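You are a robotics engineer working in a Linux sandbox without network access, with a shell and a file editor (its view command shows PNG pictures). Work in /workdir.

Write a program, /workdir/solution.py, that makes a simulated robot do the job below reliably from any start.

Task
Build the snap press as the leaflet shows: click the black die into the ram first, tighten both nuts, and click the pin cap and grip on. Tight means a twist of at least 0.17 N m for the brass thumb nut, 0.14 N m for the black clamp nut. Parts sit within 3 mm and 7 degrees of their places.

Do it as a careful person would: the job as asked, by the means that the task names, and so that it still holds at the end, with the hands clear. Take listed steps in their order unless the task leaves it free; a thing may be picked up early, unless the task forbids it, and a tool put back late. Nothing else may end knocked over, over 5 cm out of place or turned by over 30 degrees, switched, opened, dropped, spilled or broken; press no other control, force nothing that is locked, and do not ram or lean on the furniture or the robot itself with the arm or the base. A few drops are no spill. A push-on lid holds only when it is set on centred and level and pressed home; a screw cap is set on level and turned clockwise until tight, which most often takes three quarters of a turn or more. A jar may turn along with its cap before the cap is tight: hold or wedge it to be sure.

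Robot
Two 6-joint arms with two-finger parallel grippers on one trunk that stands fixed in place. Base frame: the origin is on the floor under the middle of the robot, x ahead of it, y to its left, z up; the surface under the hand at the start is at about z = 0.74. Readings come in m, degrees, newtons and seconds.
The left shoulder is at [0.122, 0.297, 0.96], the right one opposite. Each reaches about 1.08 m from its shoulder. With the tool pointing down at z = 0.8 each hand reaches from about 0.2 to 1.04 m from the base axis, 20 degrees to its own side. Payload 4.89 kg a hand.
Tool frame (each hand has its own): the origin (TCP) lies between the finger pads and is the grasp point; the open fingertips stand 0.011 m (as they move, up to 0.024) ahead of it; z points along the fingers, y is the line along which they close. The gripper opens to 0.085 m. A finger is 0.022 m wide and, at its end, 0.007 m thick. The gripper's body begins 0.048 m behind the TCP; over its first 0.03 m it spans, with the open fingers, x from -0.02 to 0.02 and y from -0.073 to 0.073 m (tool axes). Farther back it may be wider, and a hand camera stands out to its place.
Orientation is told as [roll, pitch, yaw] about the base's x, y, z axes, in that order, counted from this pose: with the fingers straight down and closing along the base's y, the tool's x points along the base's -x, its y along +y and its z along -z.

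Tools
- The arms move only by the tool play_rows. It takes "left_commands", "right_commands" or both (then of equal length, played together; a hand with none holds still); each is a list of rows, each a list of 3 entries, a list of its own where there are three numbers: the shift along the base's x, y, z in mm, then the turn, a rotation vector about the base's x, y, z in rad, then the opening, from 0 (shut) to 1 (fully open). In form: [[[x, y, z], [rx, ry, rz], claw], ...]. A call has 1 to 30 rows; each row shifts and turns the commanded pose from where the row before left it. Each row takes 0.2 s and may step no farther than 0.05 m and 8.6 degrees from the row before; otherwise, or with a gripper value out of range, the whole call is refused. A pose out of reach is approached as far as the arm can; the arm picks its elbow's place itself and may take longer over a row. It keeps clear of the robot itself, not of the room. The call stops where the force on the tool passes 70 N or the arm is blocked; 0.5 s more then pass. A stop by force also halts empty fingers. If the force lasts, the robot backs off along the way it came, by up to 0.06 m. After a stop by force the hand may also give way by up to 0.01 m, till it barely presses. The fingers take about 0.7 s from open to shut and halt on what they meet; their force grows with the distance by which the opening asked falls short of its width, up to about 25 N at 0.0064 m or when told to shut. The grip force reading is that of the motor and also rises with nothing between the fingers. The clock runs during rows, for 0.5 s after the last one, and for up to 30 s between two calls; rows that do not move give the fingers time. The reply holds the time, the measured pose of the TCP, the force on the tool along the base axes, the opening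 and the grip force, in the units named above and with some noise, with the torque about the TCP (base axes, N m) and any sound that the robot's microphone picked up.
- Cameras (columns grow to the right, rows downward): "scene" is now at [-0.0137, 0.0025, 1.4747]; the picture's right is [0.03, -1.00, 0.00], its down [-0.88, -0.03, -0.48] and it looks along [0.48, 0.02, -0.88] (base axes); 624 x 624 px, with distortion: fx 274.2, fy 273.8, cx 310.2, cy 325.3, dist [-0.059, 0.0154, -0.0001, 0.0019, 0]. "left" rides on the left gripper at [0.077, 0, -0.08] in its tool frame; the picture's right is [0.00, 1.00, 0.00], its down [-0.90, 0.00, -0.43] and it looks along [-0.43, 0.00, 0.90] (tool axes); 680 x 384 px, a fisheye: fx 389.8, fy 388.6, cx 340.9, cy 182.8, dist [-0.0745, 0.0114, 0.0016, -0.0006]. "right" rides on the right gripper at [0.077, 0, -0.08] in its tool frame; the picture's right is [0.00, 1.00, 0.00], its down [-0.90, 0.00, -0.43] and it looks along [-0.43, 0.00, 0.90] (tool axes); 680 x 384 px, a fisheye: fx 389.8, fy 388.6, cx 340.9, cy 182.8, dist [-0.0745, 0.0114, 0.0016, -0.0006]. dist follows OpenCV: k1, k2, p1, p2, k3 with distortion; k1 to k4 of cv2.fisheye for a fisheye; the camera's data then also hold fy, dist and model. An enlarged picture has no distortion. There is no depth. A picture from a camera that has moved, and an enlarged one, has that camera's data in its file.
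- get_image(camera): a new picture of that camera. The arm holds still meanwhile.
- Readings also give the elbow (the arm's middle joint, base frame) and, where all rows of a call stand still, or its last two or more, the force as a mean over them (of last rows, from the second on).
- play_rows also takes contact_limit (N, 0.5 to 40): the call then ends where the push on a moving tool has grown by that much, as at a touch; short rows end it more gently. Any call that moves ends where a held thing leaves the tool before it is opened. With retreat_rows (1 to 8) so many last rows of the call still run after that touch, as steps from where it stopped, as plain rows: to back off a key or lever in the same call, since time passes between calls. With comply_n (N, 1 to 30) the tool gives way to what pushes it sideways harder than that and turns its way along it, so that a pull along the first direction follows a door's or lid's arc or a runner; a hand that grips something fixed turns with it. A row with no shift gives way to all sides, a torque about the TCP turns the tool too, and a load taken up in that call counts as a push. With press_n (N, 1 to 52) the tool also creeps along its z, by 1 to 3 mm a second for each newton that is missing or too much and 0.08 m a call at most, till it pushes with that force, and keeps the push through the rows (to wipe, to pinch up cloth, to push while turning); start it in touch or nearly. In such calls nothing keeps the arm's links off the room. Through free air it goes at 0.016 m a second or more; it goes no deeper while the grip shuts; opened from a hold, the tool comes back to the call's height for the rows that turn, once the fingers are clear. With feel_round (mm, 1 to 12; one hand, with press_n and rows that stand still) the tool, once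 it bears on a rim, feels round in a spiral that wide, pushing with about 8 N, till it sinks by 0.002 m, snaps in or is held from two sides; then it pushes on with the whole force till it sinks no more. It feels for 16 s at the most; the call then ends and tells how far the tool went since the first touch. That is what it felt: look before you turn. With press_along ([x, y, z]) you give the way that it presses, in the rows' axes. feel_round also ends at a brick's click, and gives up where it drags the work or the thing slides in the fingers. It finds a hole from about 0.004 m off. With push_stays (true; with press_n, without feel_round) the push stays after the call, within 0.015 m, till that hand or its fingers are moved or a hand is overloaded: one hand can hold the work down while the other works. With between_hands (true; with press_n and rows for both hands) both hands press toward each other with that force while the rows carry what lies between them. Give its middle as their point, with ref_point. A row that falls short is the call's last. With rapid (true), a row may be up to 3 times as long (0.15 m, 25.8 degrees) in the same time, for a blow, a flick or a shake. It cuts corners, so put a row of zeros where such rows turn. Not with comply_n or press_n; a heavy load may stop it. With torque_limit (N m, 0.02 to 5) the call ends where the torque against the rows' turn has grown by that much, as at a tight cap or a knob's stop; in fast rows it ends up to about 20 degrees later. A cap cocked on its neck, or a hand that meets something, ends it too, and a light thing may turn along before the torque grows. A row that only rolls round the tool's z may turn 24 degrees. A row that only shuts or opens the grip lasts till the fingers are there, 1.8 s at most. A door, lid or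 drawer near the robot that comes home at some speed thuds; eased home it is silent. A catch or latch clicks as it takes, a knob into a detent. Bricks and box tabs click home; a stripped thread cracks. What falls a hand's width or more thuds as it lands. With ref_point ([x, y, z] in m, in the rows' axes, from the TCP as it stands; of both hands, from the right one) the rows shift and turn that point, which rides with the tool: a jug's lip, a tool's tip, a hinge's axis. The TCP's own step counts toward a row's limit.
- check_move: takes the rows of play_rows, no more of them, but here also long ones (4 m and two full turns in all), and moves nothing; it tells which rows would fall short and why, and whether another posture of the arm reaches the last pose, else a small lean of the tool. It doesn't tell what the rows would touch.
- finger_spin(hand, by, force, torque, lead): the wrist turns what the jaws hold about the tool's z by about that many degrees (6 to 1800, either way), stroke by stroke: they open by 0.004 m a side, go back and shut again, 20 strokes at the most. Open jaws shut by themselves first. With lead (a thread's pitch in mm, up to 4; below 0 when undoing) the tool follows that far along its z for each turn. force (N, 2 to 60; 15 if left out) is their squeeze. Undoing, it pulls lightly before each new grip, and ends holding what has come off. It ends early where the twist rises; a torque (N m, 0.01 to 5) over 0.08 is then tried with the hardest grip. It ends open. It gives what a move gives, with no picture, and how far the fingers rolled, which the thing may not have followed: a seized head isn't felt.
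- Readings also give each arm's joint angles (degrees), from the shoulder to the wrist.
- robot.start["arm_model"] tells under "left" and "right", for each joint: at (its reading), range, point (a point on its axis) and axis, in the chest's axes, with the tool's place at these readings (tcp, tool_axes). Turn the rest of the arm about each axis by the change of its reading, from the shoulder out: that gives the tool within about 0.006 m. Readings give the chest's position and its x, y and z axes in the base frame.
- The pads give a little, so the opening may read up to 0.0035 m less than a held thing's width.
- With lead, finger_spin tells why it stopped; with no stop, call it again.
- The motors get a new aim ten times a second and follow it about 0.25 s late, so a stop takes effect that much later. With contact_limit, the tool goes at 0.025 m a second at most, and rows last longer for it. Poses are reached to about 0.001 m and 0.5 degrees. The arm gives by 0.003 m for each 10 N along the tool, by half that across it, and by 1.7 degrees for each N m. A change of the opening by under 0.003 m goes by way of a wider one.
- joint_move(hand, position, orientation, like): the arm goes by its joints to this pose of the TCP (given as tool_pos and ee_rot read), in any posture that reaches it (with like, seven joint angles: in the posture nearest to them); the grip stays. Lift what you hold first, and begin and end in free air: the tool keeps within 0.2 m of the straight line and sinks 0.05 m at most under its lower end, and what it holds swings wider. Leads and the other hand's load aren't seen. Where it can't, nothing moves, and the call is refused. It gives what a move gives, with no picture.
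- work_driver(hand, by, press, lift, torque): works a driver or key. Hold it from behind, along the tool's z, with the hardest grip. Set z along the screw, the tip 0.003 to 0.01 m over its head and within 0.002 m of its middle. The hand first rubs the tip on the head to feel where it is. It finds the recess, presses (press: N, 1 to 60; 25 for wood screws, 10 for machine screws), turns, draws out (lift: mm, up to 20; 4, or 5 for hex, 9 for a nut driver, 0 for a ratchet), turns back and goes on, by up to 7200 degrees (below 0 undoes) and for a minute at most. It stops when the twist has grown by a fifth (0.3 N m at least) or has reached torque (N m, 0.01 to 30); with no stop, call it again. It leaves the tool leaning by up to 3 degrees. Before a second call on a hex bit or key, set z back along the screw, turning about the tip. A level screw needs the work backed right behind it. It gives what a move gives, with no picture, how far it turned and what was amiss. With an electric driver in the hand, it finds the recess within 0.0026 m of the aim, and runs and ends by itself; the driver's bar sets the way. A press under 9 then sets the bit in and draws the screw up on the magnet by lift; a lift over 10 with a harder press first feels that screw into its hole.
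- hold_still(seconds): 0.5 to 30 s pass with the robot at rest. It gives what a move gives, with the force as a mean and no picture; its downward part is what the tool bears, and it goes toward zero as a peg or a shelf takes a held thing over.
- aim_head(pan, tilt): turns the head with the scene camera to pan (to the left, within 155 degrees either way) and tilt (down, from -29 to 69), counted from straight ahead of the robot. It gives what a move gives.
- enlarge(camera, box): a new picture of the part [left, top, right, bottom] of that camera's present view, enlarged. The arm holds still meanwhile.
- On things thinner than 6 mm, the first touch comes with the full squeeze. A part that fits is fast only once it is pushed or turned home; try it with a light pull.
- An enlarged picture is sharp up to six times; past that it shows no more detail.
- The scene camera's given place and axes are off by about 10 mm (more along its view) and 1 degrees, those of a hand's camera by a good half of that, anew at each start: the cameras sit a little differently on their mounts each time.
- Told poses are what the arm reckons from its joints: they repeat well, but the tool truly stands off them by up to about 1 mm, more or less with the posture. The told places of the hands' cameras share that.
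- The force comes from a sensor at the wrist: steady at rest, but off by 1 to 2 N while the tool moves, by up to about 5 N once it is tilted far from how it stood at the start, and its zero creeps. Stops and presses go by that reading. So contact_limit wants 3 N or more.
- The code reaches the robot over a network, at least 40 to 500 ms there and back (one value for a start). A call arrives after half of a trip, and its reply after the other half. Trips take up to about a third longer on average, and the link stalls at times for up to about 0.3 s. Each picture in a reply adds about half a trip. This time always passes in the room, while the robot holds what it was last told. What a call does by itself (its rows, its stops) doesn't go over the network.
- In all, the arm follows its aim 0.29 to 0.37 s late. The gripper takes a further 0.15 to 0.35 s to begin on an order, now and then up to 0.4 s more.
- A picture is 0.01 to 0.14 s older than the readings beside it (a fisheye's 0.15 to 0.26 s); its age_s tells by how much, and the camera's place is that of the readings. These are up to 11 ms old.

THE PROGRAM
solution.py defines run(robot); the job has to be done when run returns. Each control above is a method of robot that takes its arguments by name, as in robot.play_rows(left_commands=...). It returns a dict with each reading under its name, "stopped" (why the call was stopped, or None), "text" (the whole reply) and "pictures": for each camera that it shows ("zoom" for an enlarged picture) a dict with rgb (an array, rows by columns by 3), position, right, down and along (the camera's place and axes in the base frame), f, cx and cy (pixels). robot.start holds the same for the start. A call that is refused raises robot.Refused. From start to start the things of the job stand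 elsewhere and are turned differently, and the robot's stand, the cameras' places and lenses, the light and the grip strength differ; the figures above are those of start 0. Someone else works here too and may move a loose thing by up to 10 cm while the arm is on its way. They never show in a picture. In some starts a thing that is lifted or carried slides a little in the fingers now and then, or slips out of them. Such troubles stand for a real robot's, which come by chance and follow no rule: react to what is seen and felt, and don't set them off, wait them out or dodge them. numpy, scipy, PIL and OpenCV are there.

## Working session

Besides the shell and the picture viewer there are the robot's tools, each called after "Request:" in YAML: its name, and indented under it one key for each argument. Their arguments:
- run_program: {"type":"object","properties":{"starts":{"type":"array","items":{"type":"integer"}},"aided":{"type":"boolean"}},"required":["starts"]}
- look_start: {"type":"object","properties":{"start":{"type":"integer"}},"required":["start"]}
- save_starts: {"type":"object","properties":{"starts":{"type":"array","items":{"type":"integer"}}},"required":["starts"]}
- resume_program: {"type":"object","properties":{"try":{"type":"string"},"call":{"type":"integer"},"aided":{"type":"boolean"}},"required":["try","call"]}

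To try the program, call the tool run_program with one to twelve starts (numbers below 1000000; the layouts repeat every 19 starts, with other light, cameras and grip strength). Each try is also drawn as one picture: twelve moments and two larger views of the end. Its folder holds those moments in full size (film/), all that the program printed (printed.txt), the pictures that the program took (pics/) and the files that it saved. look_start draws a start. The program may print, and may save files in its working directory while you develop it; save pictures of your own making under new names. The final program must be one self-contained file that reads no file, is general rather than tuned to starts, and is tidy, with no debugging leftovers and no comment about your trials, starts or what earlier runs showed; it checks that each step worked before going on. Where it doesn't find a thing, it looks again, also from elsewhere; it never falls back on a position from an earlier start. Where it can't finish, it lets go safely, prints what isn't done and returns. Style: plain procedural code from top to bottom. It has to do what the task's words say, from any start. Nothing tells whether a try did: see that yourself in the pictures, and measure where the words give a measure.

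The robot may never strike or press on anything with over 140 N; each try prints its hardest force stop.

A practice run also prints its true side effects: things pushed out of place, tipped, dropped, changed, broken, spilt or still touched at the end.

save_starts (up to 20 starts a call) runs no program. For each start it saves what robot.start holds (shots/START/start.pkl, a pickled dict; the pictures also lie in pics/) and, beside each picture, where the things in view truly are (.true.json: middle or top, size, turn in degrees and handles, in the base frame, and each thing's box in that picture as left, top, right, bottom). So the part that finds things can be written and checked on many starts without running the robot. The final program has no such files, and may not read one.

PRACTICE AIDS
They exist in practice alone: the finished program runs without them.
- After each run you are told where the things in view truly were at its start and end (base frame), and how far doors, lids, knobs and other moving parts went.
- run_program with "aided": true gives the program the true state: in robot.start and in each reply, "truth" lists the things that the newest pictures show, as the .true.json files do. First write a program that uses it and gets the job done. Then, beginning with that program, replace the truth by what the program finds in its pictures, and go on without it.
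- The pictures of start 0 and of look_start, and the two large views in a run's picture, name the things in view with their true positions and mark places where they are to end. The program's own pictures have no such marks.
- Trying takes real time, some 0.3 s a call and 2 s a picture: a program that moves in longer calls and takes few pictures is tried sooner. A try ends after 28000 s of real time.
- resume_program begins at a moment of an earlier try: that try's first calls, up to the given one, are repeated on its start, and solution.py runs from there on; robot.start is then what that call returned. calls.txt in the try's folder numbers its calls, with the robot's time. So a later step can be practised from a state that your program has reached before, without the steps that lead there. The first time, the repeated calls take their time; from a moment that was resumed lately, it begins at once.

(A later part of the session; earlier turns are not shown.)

```bash
cd /workdir; ls; wc -l src/*; cat build.sh; cat src/00_head* src/10_math* src/20_mesh* src/25_parts*
```

```text
D
G
__pycache__
build.sh
dev
mont.py
pics
runs
shots
solution.py
src
start0
tab.py
    25 src/00_head.py
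    68 src/10_math.py
    74 src/20_mesh.py
   132 src/25_parts.py
   234 src/30_vision.py
   352 src/40_arm.py
   100 src/50_survey.py
   231 src/55_find.py
   167 src/60_plan.py
   207 src/70_handle.py
   359 src/80_build.py
    66 src/90_run.py
  2015 total
#!/bin/bash
# build.sh [dev file]: with a dev file, adds the helpers and that file; without, builds the final program
cd /workdir
if [ -n "$1" ]; then cat src/*.py dev/devkit.py "$@" > solution.py; else cat src/*.py > solution.py; fi
python3 -m py_compile solution.py && wc -l solution.py
"""Builds the snap press from its leaflet with two arms.

Every part is found by fitting the edges of its model to camera pictures, gripped where the hand has room, measured
again in the fingers, put in place by feel, and looked at before the next step begins. Lengths are in mm.
"""
import re

import cv2
import numpy as np
from scipy.optimize import least_squares, linear_sum_assignment
from scipy.spatial import ConvexHull, cKDTree
from scipy.spatial.transform import Rotation

X, Y, Z = np.eye(3)
DOWN = np.diag([-1.0, 1.0, -1.0])
HANDS = ("left", "right")
SIDE = {"left": 1, "right": -1}
OTHER = {"left": "right", "right": "left"}
TABLE = 740.0
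HOVER = 70.0
EDGE = 0.45
MAT = np.array([87.0, 107.0, 86.0])
S = {}


# ---------------------------------------------------------------- poses (4 x 4, in mm)

def unit(v):
    v = np.asarray(v, float)
    return v / (np.linalg.norm(v, axis=-1, keepdims=True) + 1e-12)


def turn(axis, degrees):
    return Rotation.from_rotvec(unit(axis) * np.radians(degrees)).as_matrix()


def pose(place=(0, 0, 0), axes=None):
    T = np.eye(4)
    T[:3, 3] = place
    if axes is not None:
        T[:3, :3] = axes
    return T


def inv(T):
    return pose(-T[:3, :3].T @ T[:3, 3], T[:3, :3].T)


def apply(T, points):
    return np.asarray(points, float) @ T[:3, :3].T + T[:3, 3]


def shifted(T, by):
    return pose(T[:3, 3] + by, T[:3, :3])


def turned(T, R, about):
    return pose(about + R @ (T[:3, 3] - about), R @ T[:3, :3])


def nudged(T, step):
    """T shifted by step[:3] and turned about its own origin by the rotation vector step[3:]."""
    return pose(T[:3, 3] + step[:3], Rotation.from_rotvec(step[3:6]).as_matrix() @ T[:3, :3])


def rotvec(R):
    return Rotation.from_matrix(R).as_rotvec()


def angle(a, b):
    return np.degrees(np.arccos(np.clip(unit(a) @ unit(b), -1, 1)))


def swing(a, b):
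    """The least rotation that takes direction a to direction b."""
    axis = np.cross(unit(a), unit(b))
    if np.linalg.norm(axis) < 1e-6:
        axis = np.cross(a, X if abs(unit(a)[0]) < 0.9 else Y)
    return turn(axis, angle(a, b))


def level(degrees):
    return np.array([np.cos(np.radians(degrees)), np.sin(np.radians(degrees)), 0.0])


def heading(v):
    return np.degrees(np.arctan2(v[1], v[0]))


def wrap(degrees):
    return (degrees + 180) % 360 - 180


# ---------------------------------------------------------------- shapes

def loft(loops, T=np.eye(4), closed=True):
    """A surface through a row of loops: its triangles, and points along its edges with the normals on both sides."""
    loops = apply(T, np.array(loops, float))
    onward = np.roll(loops, -1, 1)
    a, b, c, d = loops[:-1], onward[:-1], onward[1:], loops[1:]
    normal = unit(np.cross(c - a, d - b))
    rings = (loops[1:-1], onward[1:-1], normal[:-1], normal[1:])
    seams = (a, d, np.roll(normal, 1, 1), normal)
    start, end, n1, n2 = [np.vstack([r.reshape(-1, 3), s.reshape(-1, 3)]) for r, s in zip(rings, seams)]
    length = np.linalg.norm(end - start, axis=1)
    bend = (n1 * n2).sum(1)
    count = np.where((length > 0.05) & (bend < 0.9999), (length / 1.6 + 0.83).astype(int).clip(1), 0)
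    edge = np.repeat(np.arange(len(count)), count)
    share = np.concatenate([(np.arange(n) + 0.5) / n for n in count if n])[:, None]
    tri = np.vstack([np.stack(t, 2).reshape(-1, 3, 3) for t in ((a, b, c), (a, c, d))])
    area = np.linalg.norm(np.cross(tri[:, 1] - tri[:, 0], tri[:, 2] - tri[:, 0]), axis=1)
    return dict(tri=tri[(area > 1e-6) & closed], point=start[edge] * (1 - share) + end[edge] * share,
                tangent=unit(end - start)[edge], n1=n1[edge], n2=n2[edge], sharp=(bend < 0.9)[edge])


def ring(radius, z, n=28):
    a = np.arange(n) * 2 * np.pi / n
    return np.stack([radius * np.cos(a), radius * np.sin(a), np.full(n, z)], 1)


def square(half_x, half_y, z):
    return [[half_x, -half_y, z], [half_x, half_y, z], [-half_x, half_y, z], [-half_x, -half_y, z]]


def lathe(profile, T=np.eye(4), n=28):
    return loft([ring(r, z, n) for r, z in profile], T)


def prism(outline, z0, z1, T=np.eye(4)):
    outline = np.array(outline, float)
    middle = np.tile(outline.mean(0), (len(outline), 1))
    return loft([np.c_[o, np.full(len(o), z)] for o, z in ((middle, z0), (outline, z0), (outline, z1), (middle, z1))], T)


def box(x0, x1, y0, y1, z0, z1):
    return prism([[x1, y0], [x1, y1], [x0, y1], [x0, y0]], z0, z1)


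def soft_box(x0, x1, y0, y1, z0, z1, r):
    """A box whose upright and upper edges are rounded."""
    steps = np.radians([0, 22.5, 45, 67.5, 90])
    centres = np.repeat([[x1 - r, y1 - r], [x0 + r, y1 - r], [x0 + r, y0 + r], [x1 - r, y0 + r]], 5, 0)
    around = (steps + np.radians([[0], [90], [180], [270]])).ravel()
    out = np.stack([np.cos(around), np.sin(around)], 1)
    levels = [(r, z0)] + [(r * np.cos(a) + 0.01, z1 - r + r * np.sin(a)) for a in steps]
    bottom, top = (np.tile([(x0 + x1) / 2, (y0 + y1) / 2, z], (20, 1)) for z in (z0, z1))
    return loft([bottom] + [np.c_[centres + out * size, np.full(20, z)] for size, z in levels] + [top])


def mouth(radius, place, facing):
    """The rim of a hole in a flat face: an edge to look for, with no body."""
    T = pose(np.array(place) + 0.02 * np.array(facing), swing(Z, facing))
    rim = loft([ring(radius + 0.01, 0), ring(radius, 0), ring(radius, -0.01)], T, closed=False)
    rim["n2"] = rim["n1"]
    return rim


def join(*pieces):
    return {key: np.concatenate([p[key] for p in pieces]) for key in ("tri", "point", "tangent", "n1", "n2", "sharp")}


def placed(shape, T):
    R = T[:3, :3]
    return dict(tri=apply(T, shape["tri"]), point=apply(T, shape["point"]), tangent=shape["tangent"] @ R.T,
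                n1=shape["n1"] @ R.T, n2=shape["n2"] @ R.T, sharp=shape["sharp"])


def surface(shape, spacing):
    """Points all over a shape, about so far apart."""
    points = [shape["point"]]
    for a, b, c in shape["tri"]:
        n = int(max(np.linalg.norm(b - a), np.linalg.norm(c - a), np.linalg.norm(c - b)) / spacing) + 1
        u, v = np.tril_indices(n + 1)
        points.append(a + np.outer(u - v, b - a) / n + np.outer(v, c - a) / n)
    points = np.vstack(points)
    return points[np.unique(np.floor(points / spacing), axis=0, return_index=True)[1]]


def patch(x0, x1, z0, z1):
    """Points of a part's middle plane, y = 0, over which the two pads can bear."""
    x, z = np.meshgrid(np.linspace(x0, x1, int((x1 - x0) / 2) + 1), np.linspace(z0, z1, int(z1 - z0) + 1))
    return np.stack([x.ravel(), 0 * x.ravel(), z.ravel()], 1)


def rests(hull, centre, spins):
    """The directions, in a part's own axes, that can point down while it lies still on a flat table."""
    if spins:
        radius = np.hypot(hull[:, 0], hull[:, 1])
        hull, centre = np.c_[np.r_[radius, -radius], np.tile(hull[:, 2], 2)].round(1), centre[::2]
    faces, found = ConvexHull(hull).equations, []
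    normal, gap = faces[:, :-1], -faces[:, :-1] @ centre - faces[:, -1]
    for i in np.argsort(gap):
        down = np.array([abs(normal[i, 0]), 0, normal[i, 1]]) if spins else normal[i]
        if gap[i] <= gap[normal @ normal[i] > np.cos(np.radians(8))].min() and all(angle(down, d) > 12 for d in found):
            leaning = unit(normal[i] + 0.07 * unit(np.random.default_rng(0).normal(size=(60, len(centre)))))
            if ((hull - centre) @ leaning.T).max(0).min() > gap[i]:
                found.append(down)
    return found


def part(shape, colour, grams, centre, holds, spins=False):
    """holds: (width, patch, the patch's axes) for each place where the part can be gripped; spins: it is round about its z."""
    cloud, centre, hull = surface(shape, 3.0), np.array(centre, float), shape["tri"].reshape(-1, 3)
    hull = hull[ConvexHull(hull).vertices]
    return dict(shape=shape, colour=colour, grams=grams, centre=centre, holds=holds, spins=spins, cloud=cloud, rests=rests(hull, centre, spins),
                skin=np.vstack([hull, cloud[::3]]),
                low=cloud.min(0), high=cloud.max(0), size=np.linalg.norm(cloud - centre, axis=1).max())


def turned_part(profile, colour, grams, centre, holds, *marks):
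    holds = [(width, patch(0, 0, z0, z1), np.eye(3)) for width, z0, z1 in holds]
    return part(join(lathe(profile), *marks), colour, grams, [0, 0, centre], holds, spins=True)


def ruling(xs, ys):
    """The white lines on the board, without their crossings."""
    steps = np.array([-15, -5, 5, 15])
    rows = [[x, y + d, 0] for x in xs for y in np.arange(-375, 376, 50) for d in steps]
    columns = [[x + d, y, 0] for y in ys for x in np.arange(-130, 71, 50) for d in steps]
    n = len(rows) + len(columns)
    return dict(tri=np.zeros((0, 3, 3)), point=np.array(rows + columns, float), tangent=np.array([Y] * len(rows) + [X] * len(columns)),
                n1=np.tile(Z, (n, 1)), n2=np.tile(Z, (n, 1)), sharp=np.ones(n, bool), line=True)


def cradle(x, y, gap, bed, top):
    return join(box(x - gap - 4.2, x + gap + 4.2, y - 5, y + 5, 0, bed), box(x + gap, x + gap + 4.2, y - 5, y + 5, bed, top),
                box(x - gap - 4.2, x - gap, y - 5, y + 5, bed, top))


# The press's own axes: from the middle of the frame's foot, x towards the column, y to the left, z up.
UPRIGHT = pose(axes=turn(X, 90))
CHEEK = [[38 + 13 * np.cos(a), 81 + 13 * np.sin(a)] for a in np.linspace(0, np.pi, 13)] + [[25, 35], [51, 35]]
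RAM = [(0, 0), (12.1, 0), (13, 0.9), (13, 10), (8, 10), (8, 70.6), (7, 72)]
FRAME = join(soft_box(-85, 85, -60, 60, 0, 15, 3), soft_box(30, 70, -20, 20, 15, 75, 3),
             lathe([(17, 15), (18, 15), (16, 30), (6.4, 30), (5.4, 29), (5.4, 16), (0, 16)], pose([-50, 0, 0])),
             lathe([(2.95, 14), (2.95, 26), (2, 28), (0, 28)], pose([-7, 42, 0]), 16),
             lathe([(2.95, 14), (2.95, 30), (2, 32), (0, 32)], pose([-7, -42, 0]), 16),
             loft([square(*s) for s in ((11, 11, 74), (11, 11, 75), (11, 11, 105), (9, 9, 109), (0, 0, 109))], pose([50, 0, 0])),
             lathe([(4, 108), (4, 120), (3, 121), (0, 121)], pose([50, 0, 0]), 16))
BOARD = box(-170, 110, -430, 430, -9, 0)
FITTINGS = join(box(-125, -95, 134, 230, 0, 14), mouth(4.6, [-110, 214.6, 14], Z), mouth(5.8, [-110, 149.4, 14], Z),
                cradle(-30, -185, 4.6, 14, 19), cradle(-30, -222, 10.6, 8, 19),
                cradle(70, -135, 6.7, 14, 21), cradle(70, -215, 6.7, 14, 21))
GRID = ruling([-155.1, -105.1, -55.1, -5.1, 45.0, 95.5], [-401.3, -350.6, -300.1, -250.1, -200.9, -150.5, -100.2, -49.9, -0.7,
                                                        49.5, 99.7, 150.1, 198.9, 249.4, 299.8, 350.4, 399.7])
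PARTS = {
    "frame": part(FRAME, "blue", 3000, [0, 0, 15], []),
    "black die": turned_part([(0, 0), (2.8, 0), (3.7, 1), (3.7, 9), (7.5, 9), (7.5, 23.5), (6, 25), (0, 25)],
                             "black", 25, 15.5, [(15, 9, 23.5)]),
    "ram": turned_part(RAM + [(5, 72), (4, 71), (4, 62), (0, 62)], "steel", 135, 29, [(26, 1, 10), (16, 10, 70)]),
    "ram with die": turned_part(RAM + [(7.5, 72), (7.5, 86.5), (6, 88), (0, 88)], "steel", 160, 37, [(26, 1, 10), (16, 10, 70)]),
    "brass die": turned_part([(0, 0), (4.1, 0), (5.1, 1), (5.1, 12), (11, 12), (11, 23), (10, 24), (0, 24)],
                             "brass", 45, 15.9, [(22, 12, 23)], mouth(7.5, [0, 0, 24], Z), mouth(5.5, [0, 0, 24], Z)),
    "edge guide": part(join(box(-19, 19, -55, 55, 0, 4.7), box(-23.6, -19, -22, 22, 0, 28),
                            *[mouth(3.6, [0, y, z], up) for y in (-42, 42) for z, up in ((4.7, Z), (0, -Z))]),
                       "steel", 190, [-4.8, 0, 5], [(44, patch(-23.3, -19.3, 6, 28), np.eye(3))]),
    "thumb nut": turned_part([(3.35, 0), (7.5, 0), (7.5, 6), (11.85, 6), (11.85, 16), (10.85, 17), (3.35, 17), (3.35, 0)],
                             "brass", 45, 10.1, [(24, 6, 16)]),
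    "head": part(join(lathe([(8.4, 0), (17, 0), (17, 35), (9.4, 35), (8.4, 34), (8.4, 0)]), soft_box(9, 83, -13.6, 13.6, 0, 35, 2),
                      loft([square(*s) for s in ((11.5, 11.5, 0), (20, 20, 0), (20, 20, 35), (11.5, 11.5, 35), (11.5, 11.5, 0))],
                           pose([100, 0, 0])),
                      prism(CHEEK, 6.6, 13.6, UPRIGHT), prism(CHEEK, -13.6, -6.6, UPRIGHT),
                      *[mouth(5.3, [38, side * y, 81], side * way) for side in (-1, 1) for y, way in ((13.6, Y), (6.6, -Y))]),
                 "blue", 450, [51, 0, 23], [(27.2, patch(26, 50, 50, 90), np.eye(3))]),
    "clamp nut": turned_part([(4.4, 0), (12, 0), (12, 5), (15.8, 5), (15.8, 16), (14.8, 17), (4.4, 17), (4.4, 0)],
                             "black", 20, 9.5, [(32, 5, 16)]),
    "spring": turned_part([(9.5, 0.6), (11.7, 0.6), (11.7, 26.8), (9.5, 26.8), (9.5, 0.6)], "steel", 15, 13.7, [(23.4, 1, 26)]),
    "lever": part(join(prism([[-11, -3.8], [-6.8, -8], [124, -8], [124, 8], [-6.8, 8], [-11, 3.8]], -6, 6, UPRIGHT),
                       lathe([(5, 123), (5, 153), (4, 155), (0, 155)], pose(axes=swing(Z, X)), 20),
                       mouth(5.2, [0, 6, 0], Y), mouth(5.2, [0, -6, 0], -Y)),
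                  "steel", 220, [65, 0, 0], [(12, patch(30, 122, -8, 8), np.eye(3)), (16, patch(30, 122, -6, 6), turn(X, 90))]),
    "pin": turned_part([(0, 0), (2.3, 0), (4, 3), (4, 38), (10, 38), (10, 53), (9, 54), (0, 54)],
                       "steel", 55, 38.6, [(20, 38, 53), (8, 3, 38)]),
    "cap": turned_part([(0, 11), (4.2, 11), (4.2, 1), (5.2, 0), (10, 0), (10, 15), (8, 17), (0, 17)], "brass", 6, 8.8, [(20, 0, 15)]),
    "grip": turned_part([(0, 30), (5.2, 30), (5.2, 1), (6.2, 0), (12, 0), (12, 58), (10, 60), (0, 60)], "red", 30, 31, [(24, 0, 58)]),
}
CRADLED = {"lever": pose([70, -110, 22], turn(Z, -90)), "pin": pose([-30, -176, 18], swing(Z, -Y))}
HINGED = pose([38, 0, 81], turn(Z, 180) @ turn(Y, 1.4))
EITHER_WAY_UP = {"spring": pose([0, 0, 27.4], turn(X, 180)), "lever": pose(axes=turn(X, 180))}
# For each part: what it sits on and, in that thing's axes, its pose there, the way in, how many mm before its seat it
# enters, and the middle and half the size of the region to look at.
CHEEKS = [38, 0, 72], 26
SEATS = {
    "black die": ("ram", pose([0, 0, 63]), -Z, 9, ([0, 0, 42], 36)),
    "brass die": ("frame", pose([-50, 0, 18]), -Z, 12, ([-50, 0, 25], 22)),
    "edge guide": ("frame", pose([-7, 0, 15]), -Z, 17, ([-25, 0, 15], 62)),
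    "thumb nut": ("frame", pose([-7, -42, 21]), -Z, 11, ([-7, -42, 20], 24)),
    "head": ("frame", pose([-50, 0, 75]), -Z, 46, ([50, 0, 85], 40)),
    "clamp nut": ("frame", pose([50, 0, 110]), -Z, 11, ([50, 0, 115], 14)),
    "spring": ("head", pose([0, 0, 34.5]), -Z, 1, ([6, 0, 35], 26)),
    "ram with die": ("head", pose([0, 0, 72.7], turn(X, 180)), -Z, 78, ([12, 0, 40], 34)),
    "lever": ("head", pose([38, 0, 85], turn(Z, 180)), X, 24, CHEEKS),
    "pin": ("head", pose([38, 24.2, 81], swing(Z, -Y)), Y, 38, CHEEKS),
    "cap": ("head", pose([38, 14.2, 81], swing(Z, Y)), -Y, 11, CHEEKS),
    "grip": ("lever", pose([125, 0, 0], swing(Z, X)), -X, 30, ([125, 0, 0], 32)),
}
LEAFLET = prism([[0, 0], [193, 0], [97, 265]], -210, 210, UPRIGHT)
```

```bash
cd /workdir; cat src/40_arm*
```

```text
# ---------------------------------------------------------------- the arms and the room they need

def arm_sizes(model, chest):
    point, axis = np.array(model["point"]) * 1000, np.array(model["axis"])
    span = lambda i, j: np.linalg.norm(np.cross(point[j] - point[i], axis[1]))
    return dict(base=point[0] + chest, aside=abs((point[5] - point[0]) @ axis[1]), upper=span(1, 3), fore=span(3, 4),
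                wrist=np.linalg.norm(point[6] - point[5] - axis[6] * ((point[6] - point[5]) @ axis[6])),
                tool=abs((np.array(model["tcp"]) * 1000 - point[5]) @ axis[6]))


def posture(hand, T):
    """For tool poses (..., 4, 4): how many degrees the joints have to spare, the last joint's angle, and balls along the arm."""
    arm, mirror = S["arm"][hand], np.array([1, -SIDE[hand], 1])
    x, z = T[..., :3, 0] * mirror, T[..., :3, 2] * mirror
    w = (T[..., :3, 3] - arm["base"]) * mirror - arm["tool"] * z
    far = np.hypot(w[..., 0], w[..., 1])
    pan = np.arctan2(w[..., 1], w[..., 0]) - np.arcsin(np.minimum(arm["aside"] / far, 1))
    out = np.stack([np.cos(pan), np.sin(pan), 0 * pan], -1)
    n = np.cross(Z, out)
    a = unit(np.cross(n, z))
    w1 = w + arm["wrist"] * a - arm["aside"] * n
    reach = np.linalg.norm(w1, axis=-1)
    elbow = np.arccos(np.clip((reach ** 2 - arm["upper"] ** 2 - arm["fore"] ** 2) / (2 * arm["upper"] * arm["fore"]), -1, 1))
    lift = np.arctan2((w1 * out).sum(-1), w1[..., 2]) - np.arctan2(arm["fore"] * np.sin(elbow), arm["upper"] + arm["fore"] * np.cos(elbow))
    last = np.degrees(np.arctan2((np.cross(a, x) * z).sum(-1), (a * x).sum(-1)))
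    spare = np.min([np.degrees(elbow) - 16, 160 - np.degrees(elbow), 172 - abs(last), 70 - abs(np.degrees(np.arcsin((z * n).sum(-1)))),
                    (far - arm["aside"] - 25) / 2, np.degrees(lift) + 60], axis=0)
    bend = arm["upper"] * (np.sin(lift)[..., None] * out + np.cos(lift)[..., None] * Z)
    balls = np.stack([w + 55 * z, w, w + 50 * a, w + 100 * a, w1 + 65 * n, w1, 0.85 * w1 + 0.15 * bend, 0.7 * w1 + 0.3 * bend], -2)
    balls = balls * mirror + arm["base"]
    trunk = np.hypot(balls[..., 0], balls[..., 1]).min(-1) - 135
    return np.minimum(spare, trunk / 2), last, balls


def tip(opening):
    """How far the fingertips stand ahead of the TCP."""
    return np.sqrt(57.15 ** 2 - (opening / 2 - 5.1) ** 2) - 32.6


def gripper(opening):
    """Boxes (low, high corners) round the half of the gripper with y > 0; the first one is the pad."""
    g, t = opening / 2, tip(opening)
    return np.array([[[-11, g, t - 37.5], [11, g + 7, t]], [[-9.5, g, t - 34], [9.5, g + 14, t - 6]],
                     [[-14, g, t - 42], [14, g + 17, t - 33]], [[-17, g, t - 56], [17, min(g + 39, 77), t - 41]],
                     [[-20, min(g, 12), -50], [20, min(g + 48, 77), t - 55]], [[-20, 0, -96], [20, min(g + 58, 75), -48]],
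                     [[-38, 0, -150], [38, 38, -100]], [[-57, 0, -122], [-28, 18, -80]], [[38, 0, -130], [64, 10, -108]],
                     [[60, 0, -118], [101, 22, -81]]])


def finger_mesh(hand, T):
    """Triangles round the fingers with the tool at T, to tell what they hide."""
    boxes = gripper(max(opening_of(hand), S["width"][hand]) + 0.4)[:6]
    sides = [box(low[0], high[0], *sorted(side * np.array([low[1], high[1]])), low[2], high[2]) for low, high in boxes for side in (1, -1)]
    return apply(T, join(*sides)["tri"])


def corners(low, high):
    return np.stack([np.where([i & 1, i & 2, i & 4], high, low) for i in range(8)], -2).reshape(-1, 3)


def box_gap(points, low, high):
    """The least distance from any of the points to any of the boxes."""
    if not len(points):
        return 99.0
    gap = np.maximum(np.maximum(low[:, None] - points, points - high[:, None]), 0)
    return np.sqrt(np.einsum("bpi,bpi->bp", gap, gap).min())


def floor(points, rim=1):
    """The height of the board, or of the table beside it, under the points."""
    local = apply(inv(S["press"]), points)
    return S["press"][2, 3] - 9.0 * ((abs(local[..., 0] + 30) > 140 + rim) | (abs(local[..., 1]) > 430 + rim))


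def headroom(T, opening, count):
    """How far the gripper's first count boxes, or all but its pads, are above the board or table, for tool poses (..., 4, 4)."""
    boxes = gripper(opening)[:count] if count else gripper(opening)[1:]
    points = corners(boxes[:, 0], boxes[:, 1])
    points = np.vstack([points, points * [1, -1, 1]]) @ np.swapaxes(T[..., :3, :3], -1, -2) + T[..., None, :3, 3]
    return (points[..., 2] - floor(points)).min(-1)


def arm_cloud(hand, T, opening):
    """Points on the gripper and the wrist with the tool at T, and on what the hand holds."""
    half = np.vstack([np.stack(np.meshgrid(*[np.linspace(a, b, int((b - a) / 12) + 2) for a, b in zip(low, high)]), -1).reshape(-1, 3)
                      for low, high in gripper(opening)])
    balls = posture(hand, T)[2][:, None] + 55 * unit(np.random.default_rng(0).normal(size=(80, 3)))
    load = [apply(T @ H, PARTS[name]["cloud"]) for name, H in filter(None, [S["held"][hand]])]
    return np.vstack([apply(T, half), apply(T, half * [1, -1, 1]), balls.reshape(-1, 3)] + load)


def obstacles(*but, hand=None):
    """Points on everything that stands on the table, but for the named parts, and on a hand (by default the one that has to stay)."""
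    clouds = [apply(S["press"], S["fixed"])] + [apply(T, S["paper"]) for T in S["leaflets"]] + S["strays"]
    clouds += [arm_cloud(h, tool(h), opening_of(h)) for h in filter(None, [hand or S["busy"]])]
    return np.vstack(clouds + [apply(T, PARTS[name]["cloud"]) for name, T in S["at"].items() if name not in but])


def clearance(hand, T, opening, cloud, load=None):
    """The least gap between the cloud and the gripper, the wrist and a load given as (part's name, its pose in the tool)."""
    local = apply(inv(T), cloud)
    local = local[(np.abs(local - [20, 0, -55]) < [115, 110, 130]).all(1)]
    local[:, 1] = np.abs(local[:, 1])
    boxes = gripper(opening)
    gap = box_gap(local, boxes[:, 0], boxes[:, 1])
    balls = posture(hand, T)[2]
    tall = cloud[cloud[:, 2] > balls[:, 2].min() - 95][::3]
    gap = min(gap, box_gap(tall, balls, balls) - 62 if len(tall) else 99, balls[:, 2].min() - S["press"][2, 3] - 62)
    if load:
        shape, P = PARTS[load[0]], T @ load[1]
        lowest = apply(P, corners(shape["low"], shape["high"]))[:, 2].min() - S["press"][2, 3]
        gap = min(gap, lowest, box_gap(apply(inv(P), cloud), shape["low"][None], shape["high"][None]))
    return gap


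# ---------------------------------------------------------------- moving

def order(name, **arguments):
    reply = getattr(S["robot"], name)(**arguments)
    if "left_tool_pos" in reply:
        S["reading"] = reply
    for sound in re.findall("snap|pop", str(reply.get("heard"))):
        S["clicked"] = sound == "snap"
    return reply


def tool(hand):
    roll_pitch_yaw = Rotation.from_euler("xyz", S["reading"][hand + "_ee_rot"], degrees=True)
    return pose(np.array(S["reading"][hand + "_tool_pos"]) * 1000, roll_pitch_yaw.as_matrix() @ DOWN)


def opening_of(hand):
    return S["reading"][hand + "_opening"] * 1000


def force_on(hand):
    return np.array(S["reading"].get(hand + "_mean force", S["reading"][hand + "_ft_force"]), float)


def rows_along(hand, path, stride=np.inf, twist=np.inf):
    rows, last = [], S["aim"][hand]
    for T in path:
        shift, spin = T[:3, 3].round(1) - last[:3, 3].round(1), rotvec(T[:3, :3] @ last[:3, :3].T)
        n = int(max(np.linalg.norm(shift) / stride, np.degrees(np.linalg.norm(spin)) / twist)) + 1
        steps = np.diff(np.outer(np.arange(n + 1) / n, shift).round(1), axis=0).round(1)
        rows += [[step.tolist(), (spin / n).tolist(), S["claw"][hand] / 85] for step in steps]
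        last = T
    return rows


def play(hand, path, stride=45, twist=8.4, rest=1, **options):
    """Moves the tool through the poses and stays there for rest rows; returns the last reply."""
    rows = rows_along(hand, path + path[-1:] * rest, stride, twist)
    for i in range(0, len(rows), 30):
        reply = order("play_rows", **{hand + "_commands": rows[i:i + 30]}, **options)
        if reply["stopped"]:
            break
    S["aim"][hand] = tool(hand) if reply["stopped"] or "press_n" in options else path[-1]
    return reply


def set_claw(hand, opening):
    S["claw"][hand] = float(np.clip(opening, 0, 85))
    return play(hand, [S["aim"][hand]], rest=0)


def shift_by(hand, by, stride=15, **options):
    return play(hand, [shifted(S["aim"][hand], by)], stride, **options)


def move_both(by):
    """Shifts both tools at once, each by its own step, and lets them come to rest."""
    goals = {hand: shifted(S["aim"][hand], by[hand]) for hand in HANDS}
    reply = order("play_rows", **{hand + "_commands": rows_along(hand, [goals[hand]] * 3) for hand in HANDS})
    S["aim"] = {hand: tool(hand) for hand in HANDS} if reply["stopped"] else goals


def settle(hand, goal, way):
    """Brings the held part to where the tool pose goal puts it, coming to it along the way that it is to go on."""
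    name, H = S["held"][hand]
    for _ in range(3):
        play(hand, [shifted(goal, -3 * way), shifted(goal, -1.5 * way), goal], stride=10, twist=3, rest=2)
        S["aim"][hand] = tool(hand)
        if np.linalg.norm(np.cross(box_of(name, tool(hand) @ H) - box_of(name, goal @ H), way), axis=1).max() < 0.5:
            break


def between(hand, A, B, long_way, bowed):
    """Poses from A to B, with the tool's lean and its turn about the vertical changing evenly."""
    lean = [rotvec(swing(-Z, T[:3, 2])) for T in (A, B)]
    yaw = [heading(-Rotation.from_rotvec(-v).apply(T[:3, 0])) for v, T in zip(lean, (A, B))]
    sweep = wrap(yaw[1] - yaw[0])
    sweep -= 360 * np.sign(sweep) * long_way
    base = S["arm"][hand]["base"]
    a, b = A[:3, 3] - base, B[:3, 3] - base
    n = int(max(np.linalg.norm(b - a) / 30, abs(sweep) / 16, np.degrees(np.linalg.norm(lean[1] - lean[0])) / 8)) + 1
    path = []
    for s in np.arange(1, n + 1) / n:
        place = a + s * (b - a)
        if bowed:
            far = (1 - s) * np.hypot(*a[:2]) + s * np.hypot(*b[:2])
            place = far * level(heading(a) + s * wrap(heading(b) - heading(a))) + place[2] * Z
        path.append(pose(base + place, Rotation.from_rotvec(lean[0] + s * (lean[1] - lean[0])).as_matrix() @ turn(Z, yaw[0] + s * sweep) @ DOWN))
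    return path


def reachable(hand, path):
    """Asks the robot whether the arm gets along the path without meeting the robot itself."""
    kept = [path[i] for i in np.unique(np.linspace(len(path) - 1, 0, min(len(path), 24)).astype(int))]
    try:
        return "fall short" not in order("check_move", **{hand + "_commands": rows_along(hand, kept)})["text"]
    except S["robot"].Refused:
        return False


def column(T, a, b):
    """T at heights from a, which is left out, to b."""
    return [shifted(T, (h - T[2, 3]) * Z) for h in np.linspace(a, b, int(abs(b - a) / 30 + 0.999) + 1)[1:]]


def routes(hand, goal, cloud):
    """Clear ways from here to the goal, the plainest first: straight up or down, across, and straight down or up."""
    start, load = S["aim"][hand], S["held"][hand]
    opening, (low, top) = max(S["claw"][hand], opening_of(hand)), sorted([start[2, 3], goal[2, 3]])
    for height in [top, *np.arange(top + 22, S["press"][2, 3] + 420, 22), *np.arange(top - 40, low, -40)]:
        A, B = shifted(start, (height - start[2, 3]) * Z), shifted(goal, (height - goal[2, 3]) * Z)
        first, last = column(start, start[2, 3], height), column(goal, height, goal[2, 3])
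        free = [A] + first * bool(height < start[2, 3]) + last * bool(height < goal[2, 3])
        margin = 14 if first or last else min(14, clearance(hand, A, opening, cloud, load) - 1, clearance(hand, B, opening, cloud, load) - 1)
        for long_way, bowed in ((0, 0), (1, 0), (0, 1), (1, 1)):
            over = between(hand, A, B, long_way, bowed)
            spare, roll, _ = posture(hand, np.array([start] + first + over + last))
            if spare[1:].min() < min(-2, spare[0] - 1) or np.abs(np.diff(roll)).max() > 90:
                continue
            if all(clearance(hand, T, opening, cloud, load) >= max(margin, 3) for T in free + over) \
                    and all(clearance(hand, T, opening, cloud) > 0.5 for T in first + last):
                yield first + [A] * bool(first) + over + [B] * bool(last) + last
                break


def travel(hand, goal):
    """Takes the hand to the goal, clear of everything; False if there is no way."""
    load = S["held"][hand]
    cloud = obstacles(hand=OTHER[hand])
    for _, path in zip(range(3), routes(hand, goal, cloud)):
        if reachable(hand, path):
            reply = play(hand, path, stride=32 if load else 45, rest=2)
            S["aim"][hand] = tool(hand)
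            if reply["stopped"] or np.linalg.norm(tool(hand)[:3, 3] - goal[:3, 3]) > 6:
                raise RuntimeError(f"the {hand} hand stopped on its way: {reply['stopped']}")
            return True
    return False


def edge_away(hand):
    """Moves a hand that is hemmed in a little way, to where it has most room; False if it cannot."""
    start, cloud, opening = S["aim"][hand], obstacles(hand=OTHER[hand]), max(S["claw"][hand], opening_of(hand))
    room = lambda T: min(clearance(hand, T, opening, cloud, S["held"][hand]), 10 * posture(hand, T)[0] + 20)
    best = room(start), None
    for way in [Z, -start[:3, 2]] + [unit(level(yaw) + up * Z) for yaw in range(0, 360, 45) for up in (0, 0.7)]:
        gaps = [room(shifted(start, by * way)) for by in (0, 10, 25, 45, 70)]
        if min(gaps) > min(gaps[0], 6) - 1 and gaps[-1] > best[0]:
            best = gaps[-1], way
    return best[1] is not None and not shift_by(hand, 70 * best[1], 20)["stopped"]


def get_to(hand, goal):
    """As travel, if need be after edging away or by a detour; a goal with no way to it is barred to the planner."""
    inward = unit((S["arm"][hand]["base"] - goal[:3, 3]) * [1, 1, 0])
    detours = shifted(goal, 110 * inward + 60 * Z), pose([440, SIDE[hand] * 300, S["press"][2, 3] + 340], DOWN)
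    if travel(hand, goal) or (edge_away(hand) and travel(hand, goal)) or any(travel(hand, T) and travel(hand, goal) for T in detours):
        return True
    S["barred"].append((hand, goal))
    return False


def go(hand, goal):
    if not get_to(hand, goal):
        raise RuntimeError(f"the {hand} hand finds no clear way")


def park(hand):
    """Takes a hand out of the way of the other one and of the scene camera."""
    goal = pose([340, SIDE[hand] * 680, S["press"][2, 3] + 340], DOWN)
    if hand != S["busy"] and np.linalg.norm(tool(hand)[:3, 3] - goal[:3, 3]) > 20:
        go(hand, goal)


# ---------------------------------------------------------------- taking pictures

def told_pose(picture):
    u, _, v = np.linalg.svd(np.array([picture["right"], picture["down"], picture["along"]], float).T)
    return pose(np.array(picture["position"], float) * 1000, u @ v)


def view_of(camera, picture):
    """A picture with its camera's corrected pose and, for a hand's camera, the pose of the tool."""
    told = told_pose(picture)
    view = dict(camera=camera, rgb=picture["rgb"], told=told, T=told @ S["fix"][camera], soft=[], model=picture.get("model"),
                dist=picture.get("dist"), f=picture["f"], fy=picture.get("fy", picture["f"]), cx=picture["cx"] - 0.5, cy=picture["cy"] - 0.5)
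    if camera in HANDS:
        off = inv(tool(camera) @ S["mount"][camera]) @ told
        S["mount"][camera] = S["mount"][camera] @ nudged(np.eye(4), 0.15 * np.r_[off[:3, 3], rotvec(off[:3, :3])])
        view["tool"] = told @ inv(S["mount"][camera])
    return view


def whole_view(camera):
    S["lens"][camera] = view_of(camera, order("get_image", camera=camera)["pictures"][camera])
    return dict(S["lens"][camera], soft=[])


def lens_at(camera, T=None):
    """The camera's whole view, without a new picture, as it is now or with the tool at T."""
    told = S["lens"][camera]["told"] if camera == "scene" else (tool(camera) if T is None else T) @ S["mount"][camera]
    return dict(S["lens"][camera], T=told @ S["fix"][camera])


def close_view(camera, points, margin=8):
    """An enlarged picture that takes in the points."""
    lens = lens_at(camera)
    h, w = lens["rgb"].shape[:2]
    uv = project(lens, points).clip(0, [w, h])
    half = np.clip(np.ptp(uv, axis=0).max() / 2 + margin, w / 12, h / 2)
    u, v = ((uv.min(0) + uv.max(0)) / 2).clip(half, [w - half, h - half])
    reply = order("enlarge", camera=camera, box=[int(u - half), int(v - half), int(u - half) + int(2 * half), int(v - half) + int(2 * half)])
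    return view_of(camera, reply["pictures"]["zoom"])


def viewpoint(hand, target, distance, yaw, slant):
    """The tool pose from which its camera looks at the target, heading yaw, slant degrees off the vertical."""
    mount = S["mount"][hand]
    R = turn(Z, yaw) @ turn(Y, angle(mount[:3, 2], Z) - slant) @ DOWN
    return pose(target - R @ (mount[:3, 3] + distance * mount[:3, 2]), R)


def begin(robot):
    start = robot.start
    S.clear()
    S.update(robot=robot, reading=start, at={}, strays=[], leaflets=[], mat={}, held=dict.fromkeys(HANDS), width=dict.fromkeys(HANDS, 0),
             press=pose([500, 0, TABLE + 9]), grasps={}, idle={}, taken={}, barred=[], busy=None, clicked=False,
             fix={camera: np.eye(4) for camera in HANDS + ("scene",)})
    S["aim"] = {hand: tool(hand) for hand in HANDS}
    S["claw"] = {hand: min(opening_of(hand), 85) for hand in HANDS}
    S["arm"] = {hand: arm_sizes(start["arm_model"][hand], np.array(start["chest position"]) * 1000) for hand in HANDS}
    S["mount"] = {hand: inv(tool(hand)) @ told_pose(start["pictures"][hand]) for hand in HANDS}
    S["lens"] = {camera: view_of(camera, picture) for camera, picture in start["pictures"].items()}
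    rim = BOARD["point"][BOARD["point"][:, 2] > -0.1][::2]
    S["paper"] = surface(LEAFLET, 14)
    S["fixed"] = np.vstack([surface(FRAME, 3.5), surface(FITTINGS, 3.0), rim])
```

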